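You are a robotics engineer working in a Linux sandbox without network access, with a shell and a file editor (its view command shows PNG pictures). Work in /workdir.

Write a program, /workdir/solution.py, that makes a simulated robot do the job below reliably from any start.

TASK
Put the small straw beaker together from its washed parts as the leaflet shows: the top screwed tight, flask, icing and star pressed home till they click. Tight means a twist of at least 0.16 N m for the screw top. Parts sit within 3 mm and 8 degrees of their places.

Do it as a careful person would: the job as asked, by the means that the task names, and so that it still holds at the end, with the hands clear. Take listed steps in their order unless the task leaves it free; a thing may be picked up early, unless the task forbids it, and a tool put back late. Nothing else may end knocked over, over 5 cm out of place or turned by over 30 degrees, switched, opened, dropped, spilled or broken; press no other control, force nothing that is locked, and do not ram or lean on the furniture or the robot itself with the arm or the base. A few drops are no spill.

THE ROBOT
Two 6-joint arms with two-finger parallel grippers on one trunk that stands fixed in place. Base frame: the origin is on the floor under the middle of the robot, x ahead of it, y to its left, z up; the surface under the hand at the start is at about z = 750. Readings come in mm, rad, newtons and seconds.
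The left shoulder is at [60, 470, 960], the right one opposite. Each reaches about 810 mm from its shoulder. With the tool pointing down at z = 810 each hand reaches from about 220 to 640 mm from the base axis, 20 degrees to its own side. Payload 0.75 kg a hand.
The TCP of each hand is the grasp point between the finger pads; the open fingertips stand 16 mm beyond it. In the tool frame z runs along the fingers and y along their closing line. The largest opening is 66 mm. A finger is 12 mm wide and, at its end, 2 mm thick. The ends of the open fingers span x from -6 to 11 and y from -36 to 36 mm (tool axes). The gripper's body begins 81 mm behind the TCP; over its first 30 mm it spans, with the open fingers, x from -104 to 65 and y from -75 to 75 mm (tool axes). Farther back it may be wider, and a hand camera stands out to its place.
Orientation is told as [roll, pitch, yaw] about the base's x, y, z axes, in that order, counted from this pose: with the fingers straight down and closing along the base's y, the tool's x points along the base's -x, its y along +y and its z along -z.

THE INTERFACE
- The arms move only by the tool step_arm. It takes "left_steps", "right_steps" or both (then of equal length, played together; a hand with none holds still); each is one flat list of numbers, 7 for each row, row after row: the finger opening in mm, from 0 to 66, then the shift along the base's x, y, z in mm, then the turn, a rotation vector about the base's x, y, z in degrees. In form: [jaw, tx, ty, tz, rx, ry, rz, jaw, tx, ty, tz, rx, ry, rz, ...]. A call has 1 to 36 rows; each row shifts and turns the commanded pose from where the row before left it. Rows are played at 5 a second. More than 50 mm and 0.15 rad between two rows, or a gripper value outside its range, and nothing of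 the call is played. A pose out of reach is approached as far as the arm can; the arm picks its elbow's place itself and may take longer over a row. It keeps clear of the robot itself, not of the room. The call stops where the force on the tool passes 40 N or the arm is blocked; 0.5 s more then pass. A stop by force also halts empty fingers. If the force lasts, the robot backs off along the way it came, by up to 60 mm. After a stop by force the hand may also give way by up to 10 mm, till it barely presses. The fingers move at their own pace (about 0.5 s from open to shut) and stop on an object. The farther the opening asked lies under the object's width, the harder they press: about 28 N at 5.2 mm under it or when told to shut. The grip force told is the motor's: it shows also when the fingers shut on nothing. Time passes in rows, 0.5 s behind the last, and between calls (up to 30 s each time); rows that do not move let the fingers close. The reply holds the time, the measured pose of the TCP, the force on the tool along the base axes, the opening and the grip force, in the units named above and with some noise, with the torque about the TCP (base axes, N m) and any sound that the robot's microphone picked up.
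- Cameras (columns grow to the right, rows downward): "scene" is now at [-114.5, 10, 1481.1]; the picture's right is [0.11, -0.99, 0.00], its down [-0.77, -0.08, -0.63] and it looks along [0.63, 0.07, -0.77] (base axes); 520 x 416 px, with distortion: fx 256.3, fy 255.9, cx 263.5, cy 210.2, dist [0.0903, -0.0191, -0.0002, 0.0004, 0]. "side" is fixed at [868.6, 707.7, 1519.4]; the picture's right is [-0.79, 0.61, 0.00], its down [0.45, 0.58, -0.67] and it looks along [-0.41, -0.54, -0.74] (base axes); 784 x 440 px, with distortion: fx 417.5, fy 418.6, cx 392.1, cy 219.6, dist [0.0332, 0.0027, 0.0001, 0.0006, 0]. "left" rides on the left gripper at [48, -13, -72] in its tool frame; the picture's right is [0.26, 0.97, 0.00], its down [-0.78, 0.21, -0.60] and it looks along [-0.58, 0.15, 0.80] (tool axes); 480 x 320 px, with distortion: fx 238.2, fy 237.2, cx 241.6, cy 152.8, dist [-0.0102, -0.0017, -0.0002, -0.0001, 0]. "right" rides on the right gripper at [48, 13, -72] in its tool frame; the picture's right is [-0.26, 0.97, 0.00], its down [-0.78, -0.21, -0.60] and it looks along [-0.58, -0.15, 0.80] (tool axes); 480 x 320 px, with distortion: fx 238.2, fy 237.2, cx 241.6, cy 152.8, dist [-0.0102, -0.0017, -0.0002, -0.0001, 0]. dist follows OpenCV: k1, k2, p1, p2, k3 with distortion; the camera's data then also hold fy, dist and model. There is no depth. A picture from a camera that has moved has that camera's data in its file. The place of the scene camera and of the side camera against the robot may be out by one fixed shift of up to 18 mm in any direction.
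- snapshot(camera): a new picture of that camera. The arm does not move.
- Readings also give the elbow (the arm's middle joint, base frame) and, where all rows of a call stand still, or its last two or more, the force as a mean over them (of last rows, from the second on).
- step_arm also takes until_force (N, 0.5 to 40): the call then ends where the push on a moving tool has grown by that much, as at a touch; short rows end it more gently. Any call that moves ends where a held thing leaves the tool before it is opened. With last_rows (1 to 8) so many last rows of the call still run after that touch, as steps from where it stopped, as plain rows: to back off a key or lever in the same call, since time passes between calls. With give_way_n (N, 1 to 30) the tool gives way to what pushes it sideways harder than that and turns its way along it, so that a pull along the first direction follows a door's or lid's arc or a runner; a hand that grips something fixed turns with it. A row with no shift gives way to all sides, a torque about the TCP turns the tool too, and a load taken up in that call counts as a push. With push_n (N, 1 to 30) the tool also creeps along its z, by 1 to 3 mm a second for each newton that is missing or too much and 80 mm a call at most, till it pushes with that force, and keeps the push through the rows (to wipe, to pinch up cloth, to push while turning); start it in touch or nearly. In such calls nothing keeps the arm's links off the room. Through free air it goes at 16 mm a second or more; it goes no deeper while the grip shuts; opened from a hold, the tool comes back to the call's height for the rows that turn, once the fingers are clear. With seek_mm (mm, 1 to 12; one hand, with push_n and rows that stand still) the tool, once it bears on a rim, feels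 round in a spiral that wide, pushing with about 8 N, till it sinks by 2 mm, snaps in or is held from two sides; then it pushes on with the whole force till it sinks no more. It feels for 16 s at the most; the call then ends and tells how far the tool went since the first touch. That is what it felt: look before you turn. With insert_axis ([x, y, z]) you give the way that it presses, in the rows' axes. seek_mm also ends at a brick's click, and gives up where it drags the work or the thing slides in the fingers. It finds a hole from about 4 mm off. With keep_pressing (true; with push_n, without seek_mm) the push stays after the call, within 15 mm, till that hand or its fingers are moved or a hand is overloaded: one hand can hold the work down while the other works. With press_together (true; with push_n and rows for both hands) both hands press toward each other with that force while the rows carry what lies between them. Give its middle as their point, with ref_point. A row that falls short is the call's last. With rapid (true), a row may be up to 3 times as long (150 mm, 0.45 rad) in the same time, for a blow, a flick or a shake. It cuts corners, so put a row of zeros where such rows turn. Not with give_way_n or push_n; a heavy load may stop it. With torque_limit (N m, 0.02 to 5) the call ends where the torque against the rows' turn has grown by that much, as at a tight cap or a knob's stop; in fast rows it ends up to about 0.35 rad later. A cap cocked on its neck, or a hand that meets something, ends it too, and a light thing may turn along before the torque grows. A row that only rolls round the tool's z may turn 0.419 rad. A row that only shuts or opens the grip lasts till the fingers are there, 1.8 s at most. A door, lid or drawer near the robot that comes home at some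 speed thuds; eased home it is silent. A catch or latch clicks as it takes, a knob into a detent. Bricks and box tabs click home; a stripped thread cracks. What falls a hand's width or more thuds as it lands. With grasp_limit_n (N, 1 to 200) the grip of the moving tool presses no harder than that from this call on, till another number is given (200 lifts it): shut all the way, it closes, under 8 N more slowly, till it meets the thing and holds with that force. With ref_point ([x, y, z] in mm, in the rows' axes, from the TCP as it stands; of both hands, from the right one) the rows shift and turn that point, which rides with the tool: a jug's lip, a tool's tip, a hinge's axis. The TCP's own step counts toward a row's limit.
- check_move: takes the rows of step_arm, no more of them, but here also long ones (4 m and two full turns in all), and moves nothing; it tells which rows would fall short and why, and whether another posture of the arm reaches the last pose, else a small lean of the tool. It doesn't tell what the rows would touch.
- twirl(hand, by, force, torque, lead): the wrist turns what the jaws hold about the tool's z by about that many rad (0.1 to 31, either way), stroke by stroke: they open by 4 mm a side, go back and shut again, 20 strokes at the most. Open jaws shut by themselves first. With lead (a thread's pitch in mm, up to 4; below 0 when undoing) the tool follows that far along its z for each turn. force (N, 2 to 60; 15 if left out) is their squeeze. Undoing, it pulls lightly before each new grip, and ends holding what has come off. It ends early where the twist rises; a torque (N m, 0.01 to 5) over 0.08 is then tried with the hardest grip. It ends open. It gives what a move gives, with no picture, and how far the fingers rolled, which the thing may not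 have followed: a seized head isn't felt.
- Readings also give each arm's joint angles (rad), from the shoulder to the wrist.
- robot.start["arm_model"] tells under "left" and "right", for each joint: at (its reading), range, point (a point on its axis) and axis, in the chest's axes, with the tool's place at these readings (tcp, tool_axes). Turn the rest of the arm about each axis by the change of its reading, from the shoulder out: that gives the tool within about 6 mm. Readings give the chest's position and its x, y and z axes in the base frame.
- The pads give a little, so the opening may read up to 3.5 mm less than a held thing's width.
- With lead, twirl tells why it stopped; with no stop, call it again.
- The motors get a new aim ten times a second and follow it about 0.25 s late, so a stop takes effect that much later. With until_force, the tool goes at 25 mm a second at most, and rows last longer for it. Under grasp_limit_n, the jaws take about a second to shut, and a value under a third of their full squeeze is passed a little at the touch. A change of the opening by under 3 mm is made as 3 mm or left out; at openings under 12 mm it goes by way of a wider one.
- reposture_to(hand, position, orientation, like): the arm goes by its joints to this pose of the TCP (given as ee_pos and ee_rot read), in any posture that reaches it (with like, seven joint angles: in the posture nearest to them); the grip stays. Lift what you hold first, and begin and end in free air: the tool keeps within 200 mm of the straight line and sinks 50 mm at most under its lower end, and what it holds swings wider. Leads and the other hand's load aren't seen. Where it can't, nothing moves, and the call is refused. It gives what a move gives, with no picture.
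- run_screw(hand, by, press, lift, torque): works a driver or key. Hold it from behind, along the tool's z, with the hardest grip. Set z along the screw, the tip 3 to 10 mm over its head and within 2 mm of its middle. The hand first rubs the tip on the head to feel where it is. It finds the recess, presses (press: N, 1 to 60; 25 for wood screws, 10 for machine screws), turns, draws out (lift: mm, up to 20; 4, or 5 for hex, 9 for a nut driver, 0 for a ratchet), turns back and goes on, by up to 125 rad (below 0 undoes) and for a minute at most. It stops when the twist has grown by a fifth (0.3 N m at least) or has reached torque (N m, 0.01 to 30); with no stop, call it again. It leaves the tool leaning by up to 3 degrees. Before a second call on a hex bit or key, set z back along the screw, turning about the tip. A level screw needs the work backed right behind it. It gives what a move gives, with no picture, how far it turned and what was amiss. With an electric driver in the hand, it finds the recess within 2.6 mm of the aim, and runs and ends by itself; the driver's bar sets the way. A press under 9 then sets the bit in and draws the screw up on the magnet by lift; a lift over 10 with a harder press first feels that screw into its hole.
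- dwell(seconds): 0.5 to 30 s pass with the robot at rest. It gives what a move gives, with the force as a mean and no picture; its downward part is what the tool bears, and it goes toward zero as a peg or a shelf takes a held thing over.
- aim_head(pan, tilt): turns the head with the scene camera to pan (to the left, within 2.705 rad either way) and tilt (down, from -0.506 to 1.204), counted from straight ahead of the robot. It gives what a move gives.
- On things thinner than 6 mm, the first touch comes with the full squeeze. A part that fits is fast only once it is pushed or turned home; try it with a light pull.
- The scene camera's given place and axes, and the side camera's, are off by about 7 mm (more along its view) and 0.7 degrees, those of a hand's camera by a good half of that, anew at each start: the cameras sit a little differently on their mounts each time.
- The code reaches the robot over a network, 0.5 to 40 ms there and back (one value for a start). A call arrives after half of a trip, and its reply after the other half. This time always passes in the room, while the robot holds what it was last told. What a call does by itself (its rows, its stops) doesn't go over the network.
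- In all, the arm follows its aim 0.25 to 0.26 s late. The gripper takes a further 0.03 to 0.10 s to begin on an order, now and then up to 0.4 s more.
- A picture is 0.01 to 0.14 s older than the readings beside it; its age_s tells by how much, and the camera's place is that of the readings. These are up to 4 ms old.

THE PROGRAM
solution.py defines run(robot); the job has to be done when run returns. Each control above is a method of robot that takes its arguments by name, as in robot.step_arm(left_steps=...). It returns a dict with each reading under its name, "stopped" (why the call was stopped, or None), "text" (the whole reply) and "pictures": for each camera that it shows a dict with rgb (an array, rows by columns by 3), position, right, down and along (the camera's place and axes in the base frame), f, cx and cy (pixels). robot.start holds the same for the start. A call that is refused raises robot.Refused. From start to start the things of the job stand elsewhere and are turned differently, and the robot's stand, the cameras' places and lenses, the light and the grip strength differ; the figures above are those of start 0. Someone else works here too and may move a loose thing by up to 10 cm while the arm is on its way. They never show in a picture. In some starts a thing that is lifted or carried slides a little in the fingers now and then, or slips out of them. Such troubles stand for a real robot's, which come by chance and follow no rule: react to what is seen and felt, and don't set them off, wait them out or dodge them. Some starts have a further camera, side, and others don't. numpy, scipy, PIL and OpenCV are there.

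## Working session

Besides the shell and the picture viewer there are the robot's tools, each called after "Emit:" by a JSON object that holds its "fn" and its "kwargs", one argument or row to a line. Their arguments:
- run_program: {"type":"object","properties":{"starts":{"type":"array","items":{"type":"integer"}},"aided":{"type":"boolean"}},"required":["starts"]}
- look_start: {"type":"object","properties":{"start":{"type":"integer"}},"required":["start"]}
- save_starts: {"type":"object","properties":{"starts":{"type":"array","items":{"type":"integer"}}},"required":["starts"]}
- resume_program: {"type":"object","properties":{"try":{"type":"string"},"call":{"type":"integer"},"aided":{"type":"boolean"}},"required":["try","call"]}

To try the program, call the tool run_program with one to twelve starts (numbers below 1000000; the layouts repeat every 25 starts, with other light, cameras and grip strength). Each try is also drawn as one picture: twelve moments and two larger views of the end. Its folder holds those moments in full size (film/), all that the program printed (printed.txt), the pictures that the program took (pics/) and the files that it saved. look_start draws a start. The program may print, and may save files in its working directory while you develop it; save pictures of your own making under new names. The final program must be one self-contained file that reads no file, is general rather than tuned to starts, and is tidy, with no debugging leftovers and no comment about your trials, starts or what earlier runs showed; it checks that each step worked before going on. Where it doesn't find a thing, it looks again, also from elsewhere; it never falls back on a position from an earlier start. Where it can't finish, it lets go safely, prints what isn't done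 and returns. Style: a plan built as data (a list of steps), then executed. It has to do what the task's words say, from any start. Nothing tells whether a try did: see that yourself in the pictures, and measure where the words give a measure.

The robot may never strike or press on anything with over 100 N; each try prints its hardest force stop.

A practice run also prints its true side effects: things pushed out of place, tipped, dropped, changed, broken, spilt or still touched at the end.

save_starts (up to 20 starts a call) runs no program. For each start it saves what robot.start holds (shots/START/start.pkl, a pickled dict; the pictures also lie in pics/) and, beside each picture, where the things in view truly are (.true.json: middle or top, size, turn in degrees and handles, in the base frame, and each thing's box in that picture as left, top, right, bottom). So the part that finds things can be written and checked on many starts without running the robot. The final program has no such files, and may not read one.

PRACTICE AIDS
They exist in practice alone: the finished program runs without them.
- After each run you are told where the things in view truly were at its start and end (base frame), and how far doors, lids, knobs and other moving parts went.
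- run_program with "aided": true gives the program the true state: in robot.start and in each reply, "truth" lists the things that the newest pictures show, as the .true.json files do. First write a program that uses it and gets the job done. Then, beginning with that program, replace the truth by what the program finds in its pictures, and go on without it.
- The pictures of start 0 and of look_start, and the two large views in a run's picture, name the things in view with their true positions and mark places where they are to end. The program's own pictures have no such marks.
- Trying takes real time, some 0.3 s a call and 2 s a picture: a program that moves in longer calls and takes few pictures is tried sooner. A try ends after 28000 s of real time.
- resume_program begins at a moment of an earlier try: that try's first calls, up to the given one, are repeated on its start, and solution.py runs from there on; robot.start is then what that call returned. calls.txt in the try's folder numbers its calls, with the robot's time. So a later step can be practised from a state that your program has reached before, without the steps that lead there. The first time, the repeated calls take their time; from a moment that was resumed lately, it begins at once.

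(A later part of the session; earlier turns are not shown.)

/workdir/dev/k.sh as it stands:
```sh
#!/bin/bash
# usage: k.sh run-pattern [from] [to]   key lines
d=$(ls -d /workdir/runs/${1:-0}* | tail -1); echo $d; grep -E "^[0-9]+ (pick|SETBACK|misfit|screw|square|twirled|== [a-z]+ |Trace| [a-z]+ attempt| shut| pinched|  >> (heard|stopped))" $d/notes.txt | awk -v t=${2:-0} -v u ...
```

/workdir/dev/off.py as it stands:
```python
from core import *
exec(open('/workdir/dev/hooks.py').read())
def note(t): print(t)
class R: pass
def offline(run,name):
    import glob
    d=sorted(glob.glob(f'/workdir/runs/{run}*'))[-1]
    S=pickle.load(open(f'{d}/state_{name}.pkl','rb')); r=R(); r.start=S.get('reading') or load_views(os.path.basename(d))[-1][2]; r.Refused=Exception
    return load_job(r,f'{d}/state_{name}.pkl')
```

```bash
cd /workdir/runs; grep -E "^[0-9]+ == [a-z]+ call" 040_start103/notes.txt 040_start105/notes.txt 040_start102/notes.txt | grep -v setback; grep -HE "misfit seal|seal attempt" 03*/notes.txt 04*/notes.txt | cut -c1-150
```

```text
040_start103/notes.txt:0 == boot call 0 cpu 1 real 1
040_start103/notes.txt:42 == surveyed call 26 cpu 33 real 106
040_start103/notes.txt:108 == flask call 62 cpu 37 real 180
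040_start103/notes.txt:190 == band call 131 cpu 43 real 287
040_start103/notes.txt:246 == collar call 185 cpu 47 real 367
040_start103/notes.txt:511 == sieve call 379 cpu 176 real 811
040_start103/notes.txt:585 == seal call 449 cpu 181 real 917
040_start103/notes.txt:662 == top call 526 cpu 186 real 1060
040_start103/notes.txt:848 == straw call 646 cpu 199 real 1670
040_start103/notes.txt:944 == loop call 748 cpu 204 real 1829
040_start103/notes.txt:1004 == icing call 803 cpu 209 real 1912
040_start103/notes.txt:1078 == star call 872 cpu 219 real 2056
040_start103/notes.txt:1164 == end call 958 cpu 225 real 2205
040_start105/notes.txt:0 == boot call 0 cpu 2 real 2
040_start105/notes.txt:41 == surveyed call 26 cpu 35 real 107
040_start105/notes.txt:114 == flask call 64 cpu 45 real 199
040_start105/notes.txt:305 == band call 214 cpu 148 real 522
040_start105/notes.txt:432 == collar call 329 cpu 162 real 685
040_start105/notes.txt:514 == sieve call 393 cpu 167 real 811
040_start105/notes.txt:897 == seal call 781 cpu 195 real 1552
040_start105/notes.txt:1104 == top call 980 cpu 209 real 1952
040_start105/notes.txt:1357 == straw call 1133 cpu 234 real 2813
040_start105/notes.txt:1434 == loop call 1209 cpu 240 real 2968
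040_start105/notes.txt:1498 == icing call 1269 cpu 246 real 3090
040_start105/notes.txt:1575 == star call 1337 cpu 256 real 3299
040_start105/notes.txt:1876 == end call 1556 cpu 356 real 3772
040_start102/notes.txt:0 == boot call 0 cpu 2 real 2
040_start102/notes.txt:40 == surveyed call 26 cpu 32 real 100
040_start102/notes.txt:120 == flask call 70 cpu 36 real 192
040_start102/notes.txt:278 == band call 188 cpu 128 real 461
040_start102/notes.txt:339 == collar call 244 cpu 132 real 543
040_start102/notes.txt:452 == sieve call 358 cpu 142 real 726
040_start102/notes.txt:827 == seal call 751 cpu 172 real 1390
040_start102/notes.txt:902 == top call 835 cpu 177 real 1500
040_start102/notes.txt:1093 == straw call 963 cpu 192 real 2172
040_start102/notes.txt:1163 == loop call 1033 cpu 198 real 2288
040_start102/notes.txt:1225 == icing call 1091 cpu 203 real 2379
040_start102/notes.txt:1323 == star call 1178 cpu 213 real 2564
040_start102/notes.txt:1463 == end call 1304 cpu 238 real 2794
038_start101/notes.txt:507  seal attempt 0: 0.5 of 0.9 left; [-0.4 -0.1  0. ]
038_start101/notes.txt:514 misfit seal [0.  1.  0.3 0. ]
040_start102/notes.txt:895  seal attempt 0: -0.1 of 0.9 left; [0.  0.1 0. ]
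040_start102/notes.txt:902 misfit seal [-0.2  0.7  0.6  0. ] support 0.90
040_start103/notes.txt:655  seal attempt 0: 1.3 of 0.9 left; [-0.3 -2.1  0. ]
040_start103/notes.txt:662 misfit seal [-0.6  0.8  0.2  0. ] support 0.86
040_start105/notes.txt:1002  seal attempt 0: 0.1 of 0.9 left; [-0.5  0.4  0. ]
040_start105/notes.txt:1008 misfit seal [-0.3  4.3  6.7  0. ] support 0.43
040_start105/notes.txt:1021 misfit seal [ 2.5  4.8 12.9  0. ] closer look 0.83
040_start105/notes.txt:1095  seal attempt 0: 1.5 of 0.9 left; [-1.3 -4.7  0. ]
040_start105/notes.txt:1104 misfit seal [-0.3  0.5  0.2  0. ] support 0.83
041_start123/notes.txt:1167  seal attempt 0: 0.1 of 0.9 left; [ 0.4 -0.3  0. ]
041_start123/notes.txt:1173 misfit seal [3.6 2.3 1.2 0. ] support 0.02
041_start123/notes.txt:1185 misfit seal [0.4 0.8 0.3 0. ] closer look 0.00
041_start123/notes.txt:1194 misfit seal [-0.2  1.2  0.2  0. ] closer look 0.00
041_start123/notes.txt:1295 misfit seal [-0.3  1.4  0.2  0. ] closer look 0.00
041_start123/notes.txt:1407 misfit seal [-0.2  0.9  0.6  0. ] closer look 0.00
041_start123/notes.txt:1510 misfit seal [-0.8  1.1  0.7  0. ] closer look 0.00
041_start123/notes.txt:1611 misfit seal [-0.7  0.6  0.5  0. ] closer look 0.00
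041_start123/notes.txt:1719 misfit seal [-0.6  0.5  0.4  0. ] closer look 0.00
```

```bash
cd /workdir/runs; for d in 036*; do echo $d $(stat -c %y $d/notes.txt | cut -c12-19) birth $(stat -c %w $d/notes.txt | cut -c12-19); done; for d in 038_start101 040_start102 040_start103 040_start105 041_start123; do echo "#### $d"; grep -B9 " pinched" $d/notes.txt | sed 's/np.float64//g; s/array//g' | cut -c1-130; done
```

```text
036_start104 21:05:13 birth 21:05:13
036_start105 21:05:31 birth 21:05:31
036_start106 21:05:11 birth 21:05:11
036_start107 21:05:15 birth 21:05:15
036_start108 21:05:48 birth 21:05:48
036_start109 21:05:45 birth 21:05:45
036_start110 21:05:28 birth 21:05:28
036_start111 21:05:28 birth 21:05:28
036_start112 21:05:47 birth 21:05:47
036_start113 21:05:12 birth 21:05:12
036_start114 21:05:31 birth 21:05:31
#### 038_start101
453    glide ahead -0.6 off [ 0.6 -0.2  0. ] twist 0.0 push 0.8
453    glide ahead 8.1 off [ 0.6 -0.2  0. ] twist 0.0 push 0.8
454    glide ahead 7.7 off [-1.7  0.8  0. ] twist 0.0 push 1.0
454    glide ahead 8.5 off [-3.5  2.1  0. ] twist 0.7 push 0.9
455    glide ahead 6.0 off [-3.  2.  0.] twist 0.0 push 0.3
456    glide ahead 1.8 off [-0.1 -0.5  0. ] twist 0.0 push -0.7
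456    glide ahead 1.8 off [ 0.1 -0.6  0. ] twist 0.0 push 0.7
457    glide ahead 1.8 off [ 0.1 -0.6  0. ] twist 0.0 push 1.6
459    met at 1.8 push 3.5 free -0.7
462  pinched 2.5 at ((-6.70728952203217), ([ 0.04902974, -0.37520839,  0.        ]))
#### 040_start102
860    glide ahead 0.6 off [0.2 0.2 0. ] twist 0.0 push 0.2
860    glide ahead 9.3 off [0.2 0.2 0. ] twist 0.0 push 0.2
861    glide ahead 5.9 off [ 1.1 -0.3  0. ] twist 0.0 push 1.1
862    glide ahead 5.2 off [0.3 1.7 0. ] twist 0.0 push 0.9
862    glide ahead 3.2 off [-0.6  2.4  0. ] twist 0.0 push 1.1
863    glide ahead 2.9 off [-0.2  2.3  0. ] twist 0.7 push -0.2
864    glide ahead 2.6 off [-0.7 -0.2  0. ] twist 0.0 push -0.1
865    glide ahead 2.6 off [-0.7 -0.3  0. ] twist 0.0 push 3.3
866    met at 2.5 push 7.2 free 1.1
870  pinched 2.0 at ((-3.7889718299069273), ([0.31985356, 0.76711302, 0.        ]))
#### 040_start103
601    glide ahead 1.6 off [-1.7  0.6  0. ] twist 0.0 push 0.1
602    glide ahead 1.6 off [-1.7  0.5  0. ] twist 0.0 push 0.1
603    glide ahead 1.8 off [-1.3  0.9  0. ] twist 0.0 push -0.5
604    glide ahead 1.8 off [-1.1  0.8  0. ] twist 0.0 push -0.6
604    glide ahead 1.7 off [-0.9  0.6  0. ] twist 0.0 push 3.2
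605    glide ahead 1.7 off [-0.9  0.5  0. ] twist 0.0 push 5.7
606    glide ahead 1.7 off [-0.9  0.5  0. ] twist 0.0 push 5.5
606    glide ahead 1.7 off [-0.9  0.5  0. ] twist 0.0 push 5.7
608    met at 1.7 push 6.5 free 1.8
612  pinched 2.2 at ((-7.135558608423253), ([-0.97393966, -0.52118932,  0.        ]))
#### 040_start105
921    glide ahead 2.5 off [-3.2  0.7  0. ] twist 0.0 push 5.7
922    glide ahead 2.5 off [-3.3  0.7  0. ] twist 0.0 push 7.9
922    glide ahead 2.4 off [-3.3  0.6  0. ] twist 0.0 push 8.0
923    glide ahead 2.4 off [-3.6  0.3  0. ] twist 0.7 push 9.7
924    glide ahead 2.6 off [-3.7 -0.1  0. ] twist 0.8 push 9.8
924    glide ahead 2.5 off [-3.8 -0.3  0. ] twist 0.9 push 10.5
925    glide ahead 2.6 off [-4.6 -0.9  0. ] twist 1.2 push 10.1
926    glide ahead 2.6 off [-5.1 -1.5  0. ] twist 1.4 push 10.2
928    met at 2.5 push 12.4 free 6.7
932  pinched 0.0 at ((-11.020138749065609), ([-3.00551143, -3.0865242 ,  0.        ]))
--
960    glide ahead 3.4 off [-1.1  0.7  0. ] twist 0.0 push 1.3
961    glide ahead 0.4 off [-0.1  0.1  0. ] twist 0.0 push 0.7
961    glide ahead 9.1 off [-0.1  0.1  0. ] twist 0.0 push 0.7
962    glide ahead 8.8 off [-1.7  0.3  0. ] twist 0.0 push 0.7
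962    glide ahead 6.3 off [-1.6  0.   0. ] twist 0.0 push 1.3
963    glide ahead 5.2 off [-2.1 -0.1  0. ] twist 0.0 push 3.4
964    glide ahead 3.9 off [-1.2 -0.2  0. ] twist 0.7 push 2.9
965    glide ahead 2.4 off [-0.1 -0.   0. ] twist 0.0 push 4.1
965    glide ahead 0.5 off [0.1 0.2 0. ] twist 0.0 push 2.7
970  pinched 3.2 at ((-5.033168727909583), ([-0.6568213 ,  0.55710911,  0.        ]))
--
1036    glide ahead 5.7 off [-0.3 -0.3  0. ] twist 0.0 push 1.4
1037    glide ahead 2.5 off [-0.2  0.   0. ] twist 0.0 push 0.9
1038    glide ahead 0.2 off [0.2 0.6 0. ] twist 0.0 push 0.8
1038    glide ahead 8.9 off [0.2 0.6 0. ] twist 0.0 push 0.8
1039    glide ahead 6.9 off [-0.2  0.3  0. ] twist 0.0 push 0.6
1039    glide ahead 5.0 off [-0.3 -0.1  0. ] twist 0.0 push 1.5
1040    glide ahead 2.5 off [-0.5  0.1  0. ] twist 0.0 push 1.0
1041    glide ahead 1.0 off [-0.6  0.1  0. ] twist 0.0 push 1.3
1042    glide ahead -0.1 off [-0.4  0.3  0. ] twist 0.0 push 1.1
1046  pinched 2.7 at ((-5.447492121581945), ([-1.86316957, -1.7719836 ,  0.        ]))
#### 041_start123
1122    glide ahead 8.6 off [ 0.6 -0.1  0. ] twist 0.0 push 1.9
1122    glide ahead 6.8 off [-0.1 -0.6  0. ] twist 0.0 push 0.5
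1123    glide ahead 4.0 off [ 0.7 -0.1  0. ] twist 0.0 push 1.8
1124    glide ahead 2.4 off [1.2 0.5 0. ] twist 0.0 push 2.9
1124    glide ahead 2.6 off [-0.2 -1.   0. ] twist 0.0 push 4.8
1125    glide ahead 2.5 off [-1.5 -2.2  0. ] twist 0.0 push 3.2
1126    glide ahead 2.5 off [-1.8 -2.4  0. ] twist 0.7 push 4.1
1127    glide ahead 2.4 off [-2.  -2.5  0. ] twist 0.7 push 5.3
1128    met at 2.4 push 7.4 free 2.0
1132  pinched 2.3 at ((-7.822468434149187), ([-1.69429614, -3.39342037,  0.        ]))
```

```bash
cd /workdir/dev; cat t1.py pt.sh; cat t2.py | head -60; ls ../shots | tr '\n' ' '
```

```text
from truth import *
import sys,core,collections
class Fake:
    Refused=RuntimeError
    def __init__(s,n): s.start=pickle.load(open(f'/workdir/shots/{n}/start.pkl','rb'))
def nothing(*a): pass
core.log_view=core.calibrate_mount=core.note=nothing
name=sys.argv[1]
for n in map(int,sys.argv[2:]):
    job=Job(Fake(n)); D=start_truth(n); job.things={k:Body(PARTS[k],home_of(k,t)) for k,t in D.items()}; body=job.things[name]
    print(n,D[name]); own=apply(body.pose,body.part.cloud); print(' lowest',own[:,2].min()); others=job.clouds(name,"straw"); room,alone,whole=Room(others),Room([own]),Room([*others,own]); rows=[]
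    G=[*body.part.grips,*body.part.shifting]
    for hold in holds_of(G):
        tool=body.pose@inverse(hold.pose)
        if tool[2,2]<.05 and abs(tool[2,1])<.55:
            for arm in job.arms:
                q=arm.solve(tool)
                if strain(q)<np.inf:
                    op,g=best_opening(arm,q,hold.grip.width,whole); sb=strain(arm.solve(backed_off(tool,60)))
                    ab=min(whole.gap(arm,arm.solve(backed_off(tool,d)),op) for d in (12,30,60)) if sb<np.inf else -9
                    T=arm.links(q)[0]; L=apply(inverse(T),whole.points); fd=finger_distance(L,op); bd=box_distance(L)-6; rows.append((min(g,ab,alone.gap(arm,q,hold.grip.width+5)+1),f" fing {fd.min():.1f} {L[fd.argmin()].round()} box {bd.min():.1f} {L[bd.argmin()].round()} head {headroom(apply(T,hand_corners(op))):.1f}  g{G.index(hold.grip)} {arm.hand} lean {hold.lean} spin {hold.spin} strain {strain(q):.1f} back {sb:.1f} alone {alone.gap(arm,q,hold.grip.width+5):.1f} gap {g:.1f} room {room.gap(arm,q,hold.grip.width):.1f} above {ab:.1f}"))
    for r in sorted(rows)[::-1][:5]: print(r[1])
#!/bin/bash
cd /workdir; a=(); b=(); i=0; for s in "$@"; do if ((i%2)); then b+=($s); else a+=($s); fi; i=$((i+1)); done
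python dev/plantest.py ${a[@]} > /tmp/a.txt 2>&1 & python dev/plantest.py ${b[@]} > /tmp/b.txt 2>&1; wait; cat /tmp/a.txt /tmp/b.txt | sort -s -n -k1,1
from off import *
import sys,time
job=offline(sys.argv[1],sys.argv[2]); st=PLAN[len(job.built)]
b=job.things[st.part]; print(b.pose.round(2)); others=job.clouds(st.part)
places,rise=job.places(st); print(places[0][1][:3,3],rise)
t=time.time()
m=best_grasp(job.arms,b,b.part.grips,others); print('grasp only',m and (m.cost,m.arm.hand,m.hold.lean),time.time()-t)
pl=placer(b.part,places,rise,others)
for a in job.arms:
    seen=set()
    for h in holds_of(b.part.grips):
        if (id(h.grip),h.lean) in seen: continue
        seen.add((id(h.grip),h.lean)); c=pl(a,h)[0]
        if c<np.inf: print(a.hand,h.grip.height,h.lean,round(c,1),end='; ')
print(time.time()-t)
0 1 10 11 12 13 14 15 16 17 18 19 2 20 21 22 23 24 3 4 5 6 7 8 9 
```

```bash
cd /workdir; dev/k.sh 040_start102; dev/k.sh 040_start103; dev/k.sh 040_start105
```

```text
/workdir/runs/040_start102

0 == boot call 0 real 2
40 == surveyed call 26 real 100 | 40 pick boot left cost 0.9 lean 0 open 32 | shut 6.7 | misfit boot [2.2 0. 0.5 0. ] support 0.75 | misfit boot [0.1 0. 0.2 0. ] closer look 0.80
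120 == flask call 70 real 192 | 120 pick flask left cost 11.3 direct False lean 120 open 66.0 | shut 50.2 | 199 pick flask left cost 2.9 lean 50 open 66.0 | shut 49.9 | flask attempt 0: 4.1 of 30.3 left; [-0.9 0.5 0. ] | >> heard: snap | misfit flask [2.5 1.5 0.5 0. ] support 0.65 | misfit flask [0.8 0.8 0.6 0. ] closer look 0.71
278 == band call 188 real 461 | 278 pick band left cost 0.8 lean 0 open 27 | shut 2.3 | band attempt 0: 4.0 of 7.7 left; [-0.6 -0.3 0. ] | misfit band [1.6 1.7 1.3 0. ] support 0.77
339 == collar call 244 real 543 | 339 pick collar right cost 2.1 lean 30 open 66.0 | shut 55.1 | collar attempt 0: 8.9 of 23.5 left; [-0.8 -0.4 0. ]
410 SETBACK collar: the beaker was not where it had been | collar attempt 0: 0.5 of 23.5 left; [-1.1 -0.7 0. ] | misfit collar [0.7 1.1 0.8 0. ] support 0.91
452 == sieve call 358 real 726 | 452 pick sieve left cost 1.0 lean 20 open 65 | shut 39.7 | sieve attempt 0: 64.2 of 95.2 left; [-4.7 -2.2 0. ]
543 SETBACK sieve: the beaker is not seen standing
568 SETBACK sieve: the beaker is not seen standing | sieve attempt 0: 9.2 of 95.2 left; [-0.7 1.7 0. ] | sieve attempt 1: 9.6 of 95.2 left; [-0.5 6.5 0. ] | sieve attempt 2: 69.0 of 95.2 left; [ 1.1 -0.7 0. ] | sieve attempt 3: 64.9 of 95.2 left; [-4.6 -4.6 0. ]
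736 SETBACK sieve: the sieve did not go onto the flask | 737 pick sieve left cost 1.0 lean 20 open 65 | shut 39.1 | sieve attempt 0: 3.4 of 95.2 left; [-1.5 3.7 0. ] | misfit sieve [-0.6 2.5 1.4 0. ] support 0.71
827 == seal call 751 real 1390 | 827 pick seal left cost 1.9 lean 30 open 27.5 | >> the force on the tool passed its limit at 40 N (the readings are from after the stop)
847 SETBACK seal: the left arm was stopped: the force on the tool passed its limit at 40 N (the readings are f | 854 pick seal left cost 1.8 lean 30 open 27.5 | pinched 2.0 | seal attempt 0: -0.1 of 0.9 left; [0. 0.1 0. ] | misfit seal [-0.2 0.7 0.6 0. ] support 0.90
902 == top call 835 real 1500 | 902 pick top left cost 1.3 lean 10 open 66.0 | shut 53.4 | top attempt 0: -0.3 of 17.2 left; [0.2 0.8 0. ] | misfit top [5.8 1. 0.3 0. ] support 0.83 | 973 screw right holder cost 6.6 z [ 0.03 -0.94 -0.35] open 66.0 | shut 50.5 | twirled None | twirled None | >> stopped: the twist at the wrist rose to the torque asked for | twirled the twist at the wrist rose to the torque asked for | misfit top [-0.9 0.8 0.2 0. ] support 0.84
1093 == straw call 963 real 2172 | 1093 pick straw right cost 0.7 lean 10 open 31 | shut 5.8 | straw attempt 0: 0.5 of 106.5 left; [-0. -0.9 0. ] | misfit straw [0. 0.3 0.3 0. ] support 0.82
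1163 == loop call 1033 real 2288 | 1163 pick loop right cost 0.9 lean 10 open 54 | shut 29.3 | loop attempt 0: -0.8 of 11.6 left; [-0.1 0. 0. ] | misfit loop [1.2 0.4 1.3 0.3] support 0.86
1225 == icing call 1091 real 2379 | 1225 pick icing left cost 5.4 lean 10 open 66.0 | shut 50.2 | icing attempt 0: 1.9 of 25.0 left; [-1. 3.6 0. ] | >> heard: snap | misfit icing [-1.3 3. 1.5 0. ] support 0.24 | misfit icing [0.1 0.1 0.3 0. ] closer look 0.76
1323 == star call 1178 real 2564 | 1323 pick star left cost 8.3 direct False lean 120 open 54 | shut 38.6 | 1385 pick star left cost 3.5 lean 50 open 64 | shut 38.6 | star attempt 0: 0.6 of 20.0 left; [-0.9 3.7 0. ] | >> heard: snap | misfit star [-0.1 1.5 0.2 1.9] support 0.93
1463 == end call 1304 real 2794
/workdir/runs/040_start103

0 == boot call 0 real 1
42 == surveyed call 26 real 106 | 42 pick boot left cost 3.8 lean 0 open 32 | shut 5.8 | misfit boot [0.9 0. 0.7 0. ] support 0.87
108 == flask call 62 real 180 | 108 pick flask left cost 3.7 lean -50 open 66.0 | shut 50.8 | flask attempt 0: 3.9 of 30.3 left; [1.1 1.3 0. ] | >> heard: snap | misfit flask [2.1 0.5 0.5 0. ] support 0.57 | misfit flask [-1.6 0.1 0.4 0. ] closer look 0.73
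190 == band call 131 real 287 | 190 pick band left cost 0.7 lean 0 open 27 | shut 2.2 | band attempt 0: 4.3 of 7.7 left; [0.2 0.1 0. ] | misfit band [1.9 0.7 1. 0. ] support 0.80
246 == collar call 185 real 367 | 246 pick straw right cost 7.0 direct False lean -60 open 31 | shut 5.8 | 330 pick collar right cost 9.0 direct False lean 60 open 22.4 | shut 8.6 | 403 pick collar right cost 1.3 lean 10 open 66.0 | 408 pick collar right cost 7.0 lean -20 open 66.0 | shut 54.7 | collar attempt 0: 24.2 of 23.5 left; [ 0.3 -2.6 0. ] | collar attempt 1: -0.2 of 23.5 left; [-0.1 -1.1 0. ] | misfit collar [0.3 0.3 0.6 0. ] support 0.83
511 == sieve call 379 real 811 | 511 pick sieve left cost 0.7 lean 10 open 65 | shut 40.3 | sieve attempt 0: 4.0 of 95.2 left; [-1.5 2.6 0. ] | misfit sieve [-0.2 1.3 0.2 0. ] support 0.87
585 == seal call 449 real 917 | 585 pick seal right cost 2.0 lean 30 open 17.5 | pinched 2.2 | seal attempt 0: 1.3 of 0.9 left; [-0.3 -2.1 0. ] | misfit seal [-0.6 0.8 0.2 0. ] support 0.86
662 == top call 526 real 1060 | 662 pick top left cost 1.7 lean 20 open 66.0 | shut 53.6 | top attempt 0: 0.2 of 17.2 left; [-0.8 -0.2 0. ] | misfit top [6. 0.8 0.6 0. ] support 0.84 | 733 screw left holder cost 6.0 z [-0.17 0.93 -0.34] open 60 | shut 50.0 | twirled None | twirled None | >> stopped: the twist at the wrist rose to the torque asked for | twirled the twist at the wrist rose to the torque asked for | misfit top [1.5 0.6 0.1 0. ] support 0.63
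848 == straw call 646 real 1670 | 848 pick straw right cost 5.8 lean 50 open 15 | shut 5.8 | straw attempt 0: 0.7 of 106.5 left; [-0.9 -4.3 0. ] | misfit straw [0.3 1.8 0.9 0. ] support 0.84
944 == loop call 748 real 1829 | 944 pick loop right cost 1.6 lean 20 open 54 | shut 29.5 | loop attempt 0: -1.2 of 11.6 left; [ 0.1 -0. 0. ] | misfit loop [0.5 0.3 0.6 0.2] support 0.93
1004 == icing call 803 real 1912 | 1004 pick icing left cost 2.7 lean 0 open 66.0 | shut 49.0 | icing attempt 0: 1.5 of 25.0 left; [-0.7 0.3 0. ] | >> heard: snap | misfit icing [0.4 0.8 0.2 0. ] support 0.90
1078 == star call 872 real 2056 | 1078 pick star right cost 6.8 lean 70 open 64 | shut 38.5 | star attempt 0: 0.5 of 20.0 left; [-0.4 -2.5 0. ] | >> heard: snap | misfit star [-0.6 1.7 0.4 2.2] support 0.84
1164 == end call 958 real 2205
/workdir/runs/040_start105

0 == boot call 0 real 2
41 == surveyed call 26 real 107 | 41 pick boot left cost 0.9 lean 0 open 32 | shut 6.5 | misfit boot [0.9 0. 0.3 0. ] support 0.83
114 == flask call 64 real 199 | 114 pick flask left cost 2.8 lean -30 open 66.0 | shut 50.9 | >> the held thing left the tool
137 SETBACK flask: the left arm was stopped: the held thing left the tool | 146 pick flask left cost 4.5 direct False lean 60 open 66.0 | shut 50.2 | >> heard: thud | 226 pick flask left cost 0.9 lean 0 open 66.0 | 240 pick flask left cost 0.9 lean 0 open 66.0 | shut 50.7 | flask attempt 0: 2.6 of 30.3 left; [-0.8 0.7 0. ] | >> heard: snap | misfit flask [1.4 0.1 0.4 0. ] support 0.85
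305 == band call 214 real 522 | 305 pick band left cost 0.8 lean 0 open 27 | shut 2.9 | band attempt 0: 3.7 of 7.7 left; [-0.1 -0.1 0. ] | misfit band [5.3 0.5 0.9 0. ] support 0.08 | misfit band [55.8 0.9 4.8 0. ] closer look 0.76 | misfit band [54.3 0.6 6.6 0. ] support 0.07 | misfit band [-0.5 0.9 0.6 0. ] closer look 0.90
432 == collar call 329 real 685 | 432 pick collar right cost 1.5 lean 10 open 66.0 | shut 54.5 | collar attempt 0: 0.9 of 23.5 left; [-0.9 -1.5 0. ] | misfit collar [2. 0. 0.3 0. ] support 0.86 | misfit collar [1. 0.7 0.3 0. ] closer look 0.87
514 == sieve call 393 real 811 | 514 pick sieve left cost 0.8 lean 10 open 65 | shut 39.1 | sieve attempt 0: 64.0 of 95.2 left; [4.2 1.5 0. ]
608 SETBACK sieve: the beaker is not seen standing
632 SETBACK sieve: the beaker was not where it had been | sieve attempt 0: 9.0 of 95.2 left; [-0. -0.2 0. ] | sieve attempt 1: 9.5 of 95.2 left; [-1.7 2.6 0. ] | sieve attempt 2: 9.5 of 95.2 left; [-1.5 0.9 0. ] | sieve attempt 3: 9.2 of 95.2 left; [-3.6 2.3 0. ]
823 SETBACK sieve: the sieve did not go onto the flask | 825 pick sieve left cost 0.8 lean 10 open 65 | shut 40.1 | sieve attempt 0: -0.5 of 95.2 left; [-1.5 3.6 0. ] | misfit sieve [-1.1 2.4 0.4 0. ] support 0.81
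897 == seal call 781 real 1552 | 897 pick seal right cost 2.2 lean 30 open 17.5 | pinched 0.0
932 SETBACK seal: the fingers missed | 941 pick seal right cost 2.3 lean 30 open 17.5 | 948 pick seal left cost 5.0 lean 30 open 27.5 | pinched 3.2 | seal attempt 0: 0.1 of 0.9 left; [-0.5 0.4 0. ] | misfit seal [-0.3 4.3 6.7 0. ] support 0.43 | misfit seal [ 2.5 4.8 12.9 0. ] closer look 0.83
1021 SETBACK seal: the seal is not home | 1024 pick seal right cost 1.4 lean 30 open 27.5 | pinched 2.7 | seal attempt 0: 1.5 of 0.9 left; [-1.3 -4.7 0. ] | misfit seal [-0.3 0.5 0.2 0. ] support 0.83
1104 == top call 980 real 1952 | 1104 pick top left cost 1.3 lean 10 open 66.0 | shut 53.6 | >> the held thing left the tool
1129 SETBACK top: the left arm was stopped: the held thing left the tool | 1136 pick top left cost 1.3 lean 10 open 66.0 | shut 53.8 | top attempt 0: -0.3 of 17.2 left; [-0.4 0. 0. ] | misfit top [6.2 0.7 0.3 0. ] support 0.94 | 1209 screw left holder cost 5.8 z [-0.12 0.94 -0.33] open 66.0 | shut 50.4 | twirled None | twirled None | >> stopped: the twist at the wrist rose to the torque asked for | twirled the twist at the wrist rose to the torque asked for | misfit top [-0.7 0.8 0.8 0. ] support 0.86
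1357 == straw call 1133 real 2813 | 1357 pick straw right cost 1.0 lean 20 open 31 | shut 5.3 | straw attempt 0: 0.6 of 106.5 left; [-1.8 -4. 0. ] | misfit straw [0.2 1.8 1. 0. ] support 0.80
1434 == loop call 1209 real 2968 | 1434 pick loop right cost 1.3 lean 10 open 54 | shut 29.4 | loop attempt 0: -0.6 of 11.6 left; [ 0.3 -0.5 0. ] | misfit loop [0.3 0.7 0.3 0.1] support 0.90
1498 == icing call 1269 real 3090 | 1498 pick icing left cost 2.8 lean 0 open 66.0 | shut 50.0 | icing attempt 0: 0.5 of 25.0 left; [-0.3 0.1 0. ] | >> heard: snap | misfit icing [0.1 0.5 0.8 0. ] support 0.90
1575 == star call 1337 real 3299 | 1575 pick star right cost 10.1 direct False lean -65 open 64 | shut 31.0
1617 SETBACK star: the fingers missed | 1626 pick star right cost 9.1 direct False lean -65 open 54 | shut 30.8
1657 SETBACK star: the fingers missed | 1665 pick star right cost 9.1 direct False lean -60 open 48 | shut 30.6
1696 SETBACK star: the fingers missed | 1705 pick star right cost 10.2 direct False lean -60 open 48 | shut 31.0
1740 SETBACK star: the fingers missed | 1747 pick star right cost 10.8 direct False lean 65 open 66.0 | shut 55.9 | 1803 pick star right cost 6.1 lean 50 open 64 | shut 38.6 | star attempt 0: 0.3 of 20.0 left; [-0.5 -3.6 0. ] | >> heard: snap | misfit star [-1.5 0.4 0.5 0.5] support 0.82
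1876 == end call 1556 real 3772
```

```bash
cd /workdir; awk '$1>=826 && $1<=856' runs/040_start102/notes.txt | cut -c1-220; cat /tmp/j.py; ls runs/040_start102 | tr '\n' ' ' | cut -c1-1500
```

```text
826    glide ahead -0.3 off [-0.6  1.1 -0.3] twist 0.0 push 1.0
827   m100 0.71 sieve at [294.1 -56.9 794.7] tilt 1.3 d [-1.2  1.4 -4.4] [-0.6  0.7 -0.6] sq -0.00 true-est [-6.9 -1.3 -0.2] tilt 0
827   m100 0.67 boot at [295.2 -54.3 751.5] tilt 0.5 d [ 0.4 -0.2  1.5] [ 0.  -0.5 -0. ] sq 0.00 true-est [-8.  -2.7 -2.1] tilt 0
827   m100 0.83 collar at [294.3 -54.1 866.3] tilt 0.5 d [0.2 0.2 0.3] [ 0.   0.  -0.7] sq 0.00 true-est [-7.6 -2.9 -3. ] tilt 0
827   parts flask 0.53 [-0.2 -0.1  0. ] band 0.53 [-0.4  0.1  0.1] collar 0.83 [0.2 0.2 0.3]
827 misfit sieve [-0.6  2.5  1.4  0. ] support 0.71
827 == seal call 751 cpu 172 real 1390
827 pick seal left cost 1.9 direct True lean 30 open 27.5 tool z [ 0.35 -0.35 -0.87] q [46. 45. 78. -0. 28.  2.]
831   m101 0.90 seal at [471.4  23.8 773.5] tilt 1.3 d [-0.3  0.7  0.8] [-1.3 -0.5  1.8] sq -0.00 true-est [-7.4 -2.8 -1.9] tilt 0
831    glide ahead 58.5 off [12.7 -9.7  0. ] twist 1.2 push 0.5
832    glide ahead 55.7 off [ 7.  -2.2  0. ] twist 0.0 push 1.2
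833    glide ahead 34.8 off [ 2.2 -1.5  0. ] twist 0.9 push 0.2
834    glide ahead 17.0 off [-1.3  0.2  0. ] twist 0.0 push 1.4
835    glide ahead 6.1 off [-1.1 -0.8  0. ] twist 0.0 push 1.4
835    glide ahead 2.4 off [-1.5 -1.3  0. ] twist 0.0 push 0.2
836    glide ahead 1.9 off [-1.  -1.6  0. ] twist 0.0 push 0.5
837    glide ahead 1.4 off [ 0.6 -0.2  0. ] twist 0.0 push 0.2
837    glide ahead 0.4 off [ 0.6 -0.6  0. ] twist 0.0 push 0.2
838    glide ahead 0.4 off [ 0.6 -0.5  0. ] twist 0.0 push 1.6
839    glide ahead 0.5 off [ 0.5 -0.4  0. ] twist 0.0 push 1.3
839    glide ahead 9.2 off [ 0.5 -0.4  0. ] twist 0.0 push 1.3
840    glide ahead 6.2 off [ 0.9 -0.5  0. ] twist 0.0 push 0.3
840    glide ahead 3.4 off [ 0.8 -0.   0. ] twist 0.0 push 1.2
841    glide ahead 3.1 off [0.1 0.9 0. ] twist 0.0 push 1.2
842    glide ahead 3.0 off [-0.3  1.4  0. ] twist 0.0 push 2.9
842    glide ahead 3.0 off [-1.   1.9  0. ] twist 0.0 push 4.6
844    met at 3.1 push 5.7 free 1.2
847   >> stopped in row 1 (left hand): the force on the tool passed its limit at 40 N (the readings are from after the stop); the commanded pose is now the measured one
847 SETBACK seal: the left arm was stopped: stopped in row 1 (left hand): the force on the tool passed its limit at 40 N (the readings are from after the stop); the commanded pose is now the measured one
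847 == setback774 call 774 cpu 173 real 1414
849    glide ahead 22.0 off [-0. -0.  0.] twist 0.0 push 0.5
849    glide ahead 12.2 off [-2.1  3.1 -1.4] twist 0.0 push 2.1
850    glide ahead 4.3 off [ 0.   1.3 -0.3] twist 0.0 push 4.5
851    glide ahead 2.5 off [0.8 0.5 0.1] twist 0.0 push 3.4
852    glide ahead 0.7 off [ 0.4  1.  -0.2] twist 0.0 push 2.5
854 pick seal left cost 1.8 direct True lean 30 open 27.5 tool z [ 0.3  -0.42 -0.86] q [ 44.  45.  78.  12.  27. -17.]
856   m102 0.85 seal at [472.8  19.8 773.8] tilt 0.5 d [ 1.4 -4.   0.3] [ 0.7  0.2 -0.9] sq -0.00 true-est [-7.9 -2.8 -2.2] tilt 0
856    glide ahead 49.6 off [ 15.2 -18.3   0. ] twist 0.8 push -0.7
import pickle,sys,numpy as np
np.set_printoptions(precision=1,suppress=True)
f=open(f'/workdir/runs/{sys.argv[1]}/joints.pkl','rb'); a,b=map(float,sys.argv[2:4])
while True:
    try: h,t,aim,pose,j,F,T,n=pickle.load(f)
    except EOFError: break
    if a<=t<=b: print(h,round(t,1),n,pose[:3,3],'F',F,'T',T,'dq',(aim-j)*1000)
calls.txt film film.png joints.pkl m015_0_boot.jpg m016_0_boot.jpg m017_0_boot.jpg m018_0_boot.jpg m020_0_boot.jpg m020_1_boot.jpg m021_0_flask.jpg m022_0_flask.jpg m023_0_flask.jpg m024_0_flask.jpg m025_0_flask.jpg m028_0_flask.jpg m028_1_flask.jpg m028_2_flask.jpg m029_in.jpg m031_0_flask.jpg m031_1_flask.jpg m033_0_flask.jpg m033_1_flask.jpg m034_0_band.jpg m035_0_band.jpg m038_0_band.jpg m038_1_band.jpg m038_2_band.jpg m039_in.jpg m041_0_band.jpg m041_1_band.jpg m042_0_collar.jpg m043_0_collar.jpg m046_0_collar.jpg m046_1_collar.jpg m046_2_collar.jpg m047_in.jpg m050_0_collar.jpg m050_1_collar.jpg m050_2_collar.jpg m052_0_collar.jpg m052_1_collar.jpg m055_0_collar.jpg m055_1_collar.jpg m055_2_collar.jpg m056_in.jpg m058_0_collar.jpg m058_1_collar.jpg m059_0_sieve.jpg m060_0_sieve.jpg m063_0_sieve.jpg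 m063_1_sieve.jpg m063_2_sieve.jpg m064_in.jpg m067_0_sieve.jpg m067_1_sieve.jpg m067_2_sieve.jpg m068_0_sieve.jpg m068_1_sieve.jpg m068_2_sieve.jpg m070_0_sieve.jpg m070_1_sieve.jpg m073_0_sieve.jpg m073_1_sieve.jpg m073_2_sieve.jpg m075_0_sieve.jpg m075_1_sieve.jpg m078_0_sieve.jpg m078_1_sieve.jpg m078_2_sieve.jpg m079_in.jpg m082_0_sieve.jpg m082_1_sieve.jpg m082_2_sieve.jpg m083_in.jpg m086_0_sieve.jpg m086_1_sieve.jpg m086_2_sieve.jpg m087_in.jpg m090_0_sieve.jpg m090_1_sieve.jpg m090_2_sieve.jpg m091_in.jpg m092_0_sieve.jpg m093_0_sieve.jpg m094_0_sieve.jpg m097_0_sieve.jpg m097_1_sieve.jpg m097_2_sieve.jpg m098_in.jpg m100_0_sieve.jpg m100_1_sieve.jpg m101_0_seal.jpg m
```

```bash
cd /workdir; cat runs/040_start102/printed.txt | tail -20; python /tmp/j.py 040_start102 841 848; grep -n -B3 -A3 "^774\|^ *774" runs/040_start102/calls.txt | cut -c1-250; ls runs/040_start102 | grep -v "^m[0-9]" | tr '\n' ' '
```

```text
collar: the beaker was not where it had been
sieve: the beaker is not seen standing
sieve: the beaker is not seen standing
sieve: the sieve did not go onto the flask
seal: the left arm was stopped: stopped in row 1 (left hand): the force on the tool passed its limit at 40 N (the readings are from after the stop); the commanded pose is now the measured one
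built 11 t 1472.1
left 841.0 1 [479.   36.5 795. ] F [-3.5  3.4  1.2] T [0.0, 0.04, 0.01] dq [ -1.3  -8.7 -16.6  10.3  -7.7 -15.8]
left 841.7 1 [479.4  36.1 794.9] F [-4.2  4.   2.9] T [0.0, 0.05, -0.04] dq [ -0.5  -7.1 -13.2   5.1  -8.7 -10.5]
left 842.4 1 [480.   35.7 794.9] F [-3.2  4.   4.6] T [0.05, 0.1, 0.02] dq [ -0.3  -4.7 -13.7   5.3  -3.5 -10.3]
left 843.1 1 [480.6  35.1 794.9] F [-3.5  4.3  5.7] T [0.05, 0.12, 0.0] dq [ -0.3  -3.5 -10.5   5.6  -3.8 -10.5]
left 843.9 1 [480.6  35.  794.9] F [-1.   0.1  0.6] T [0.02, 0.02, -0.05] dq [  0.8 -18.7 -10.3  -2.9  -1.3   6.7]
left 845.2 3 [479.9  34.7 794.6] F [-0.9  0.1  0.2] T [-0.01, -0.03, 0.05] dq [ -0.4 -19.1 -10.   -2.6  -3.2   2.8]
left 845.9 1 [481.   35.  791.3] F [-0.7  0.9  1.4] T [0.03, 0.03, -0.01] dq [ 0.8 -7.9 -6.7  0.6 -1.   1. ]
left 846.6 1 [481.9  35.1 790.8] F [0.1 0.5 3.5] T [0.05, 0.04, -0.04] dq [ 2.2 -6.5 -6.9 -0.9  2.1  3.7]
left 847.4 3 [481.6  34.1 791.8] F [-0.6  0.8  2.2] T [-0.05, -0.04, 0.04] dq [ 1.8 -5.7 -5.  -8.5  0.5  9.3]
771-771 845.2 s step_arm
772-772 845.9 s step_arm
773-773 846.6 s step_arm
774:774 847.4 s step_arm
775-775 848.7 s step_arm
776-776 849.4 s step_arm
777-777 850.2 s step_arm
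calls.txt film film.png joints.pkl notes.txt pics printed.txt solution.py state_band.pkl state_boot.pkl state_collar.pkl state_end.pkl state_flask.pkl state_icing.pkl state_loop.pkl state_seal.pkl state_setback308.pkl state_setback436.pkl state_setback451.pkl state_setback641.pkl state_setback774.pkl state_sieve.pkl state_star.pkl state_straw.pkl state_surveyed.pkl state_top.pkl views.pkl 
```

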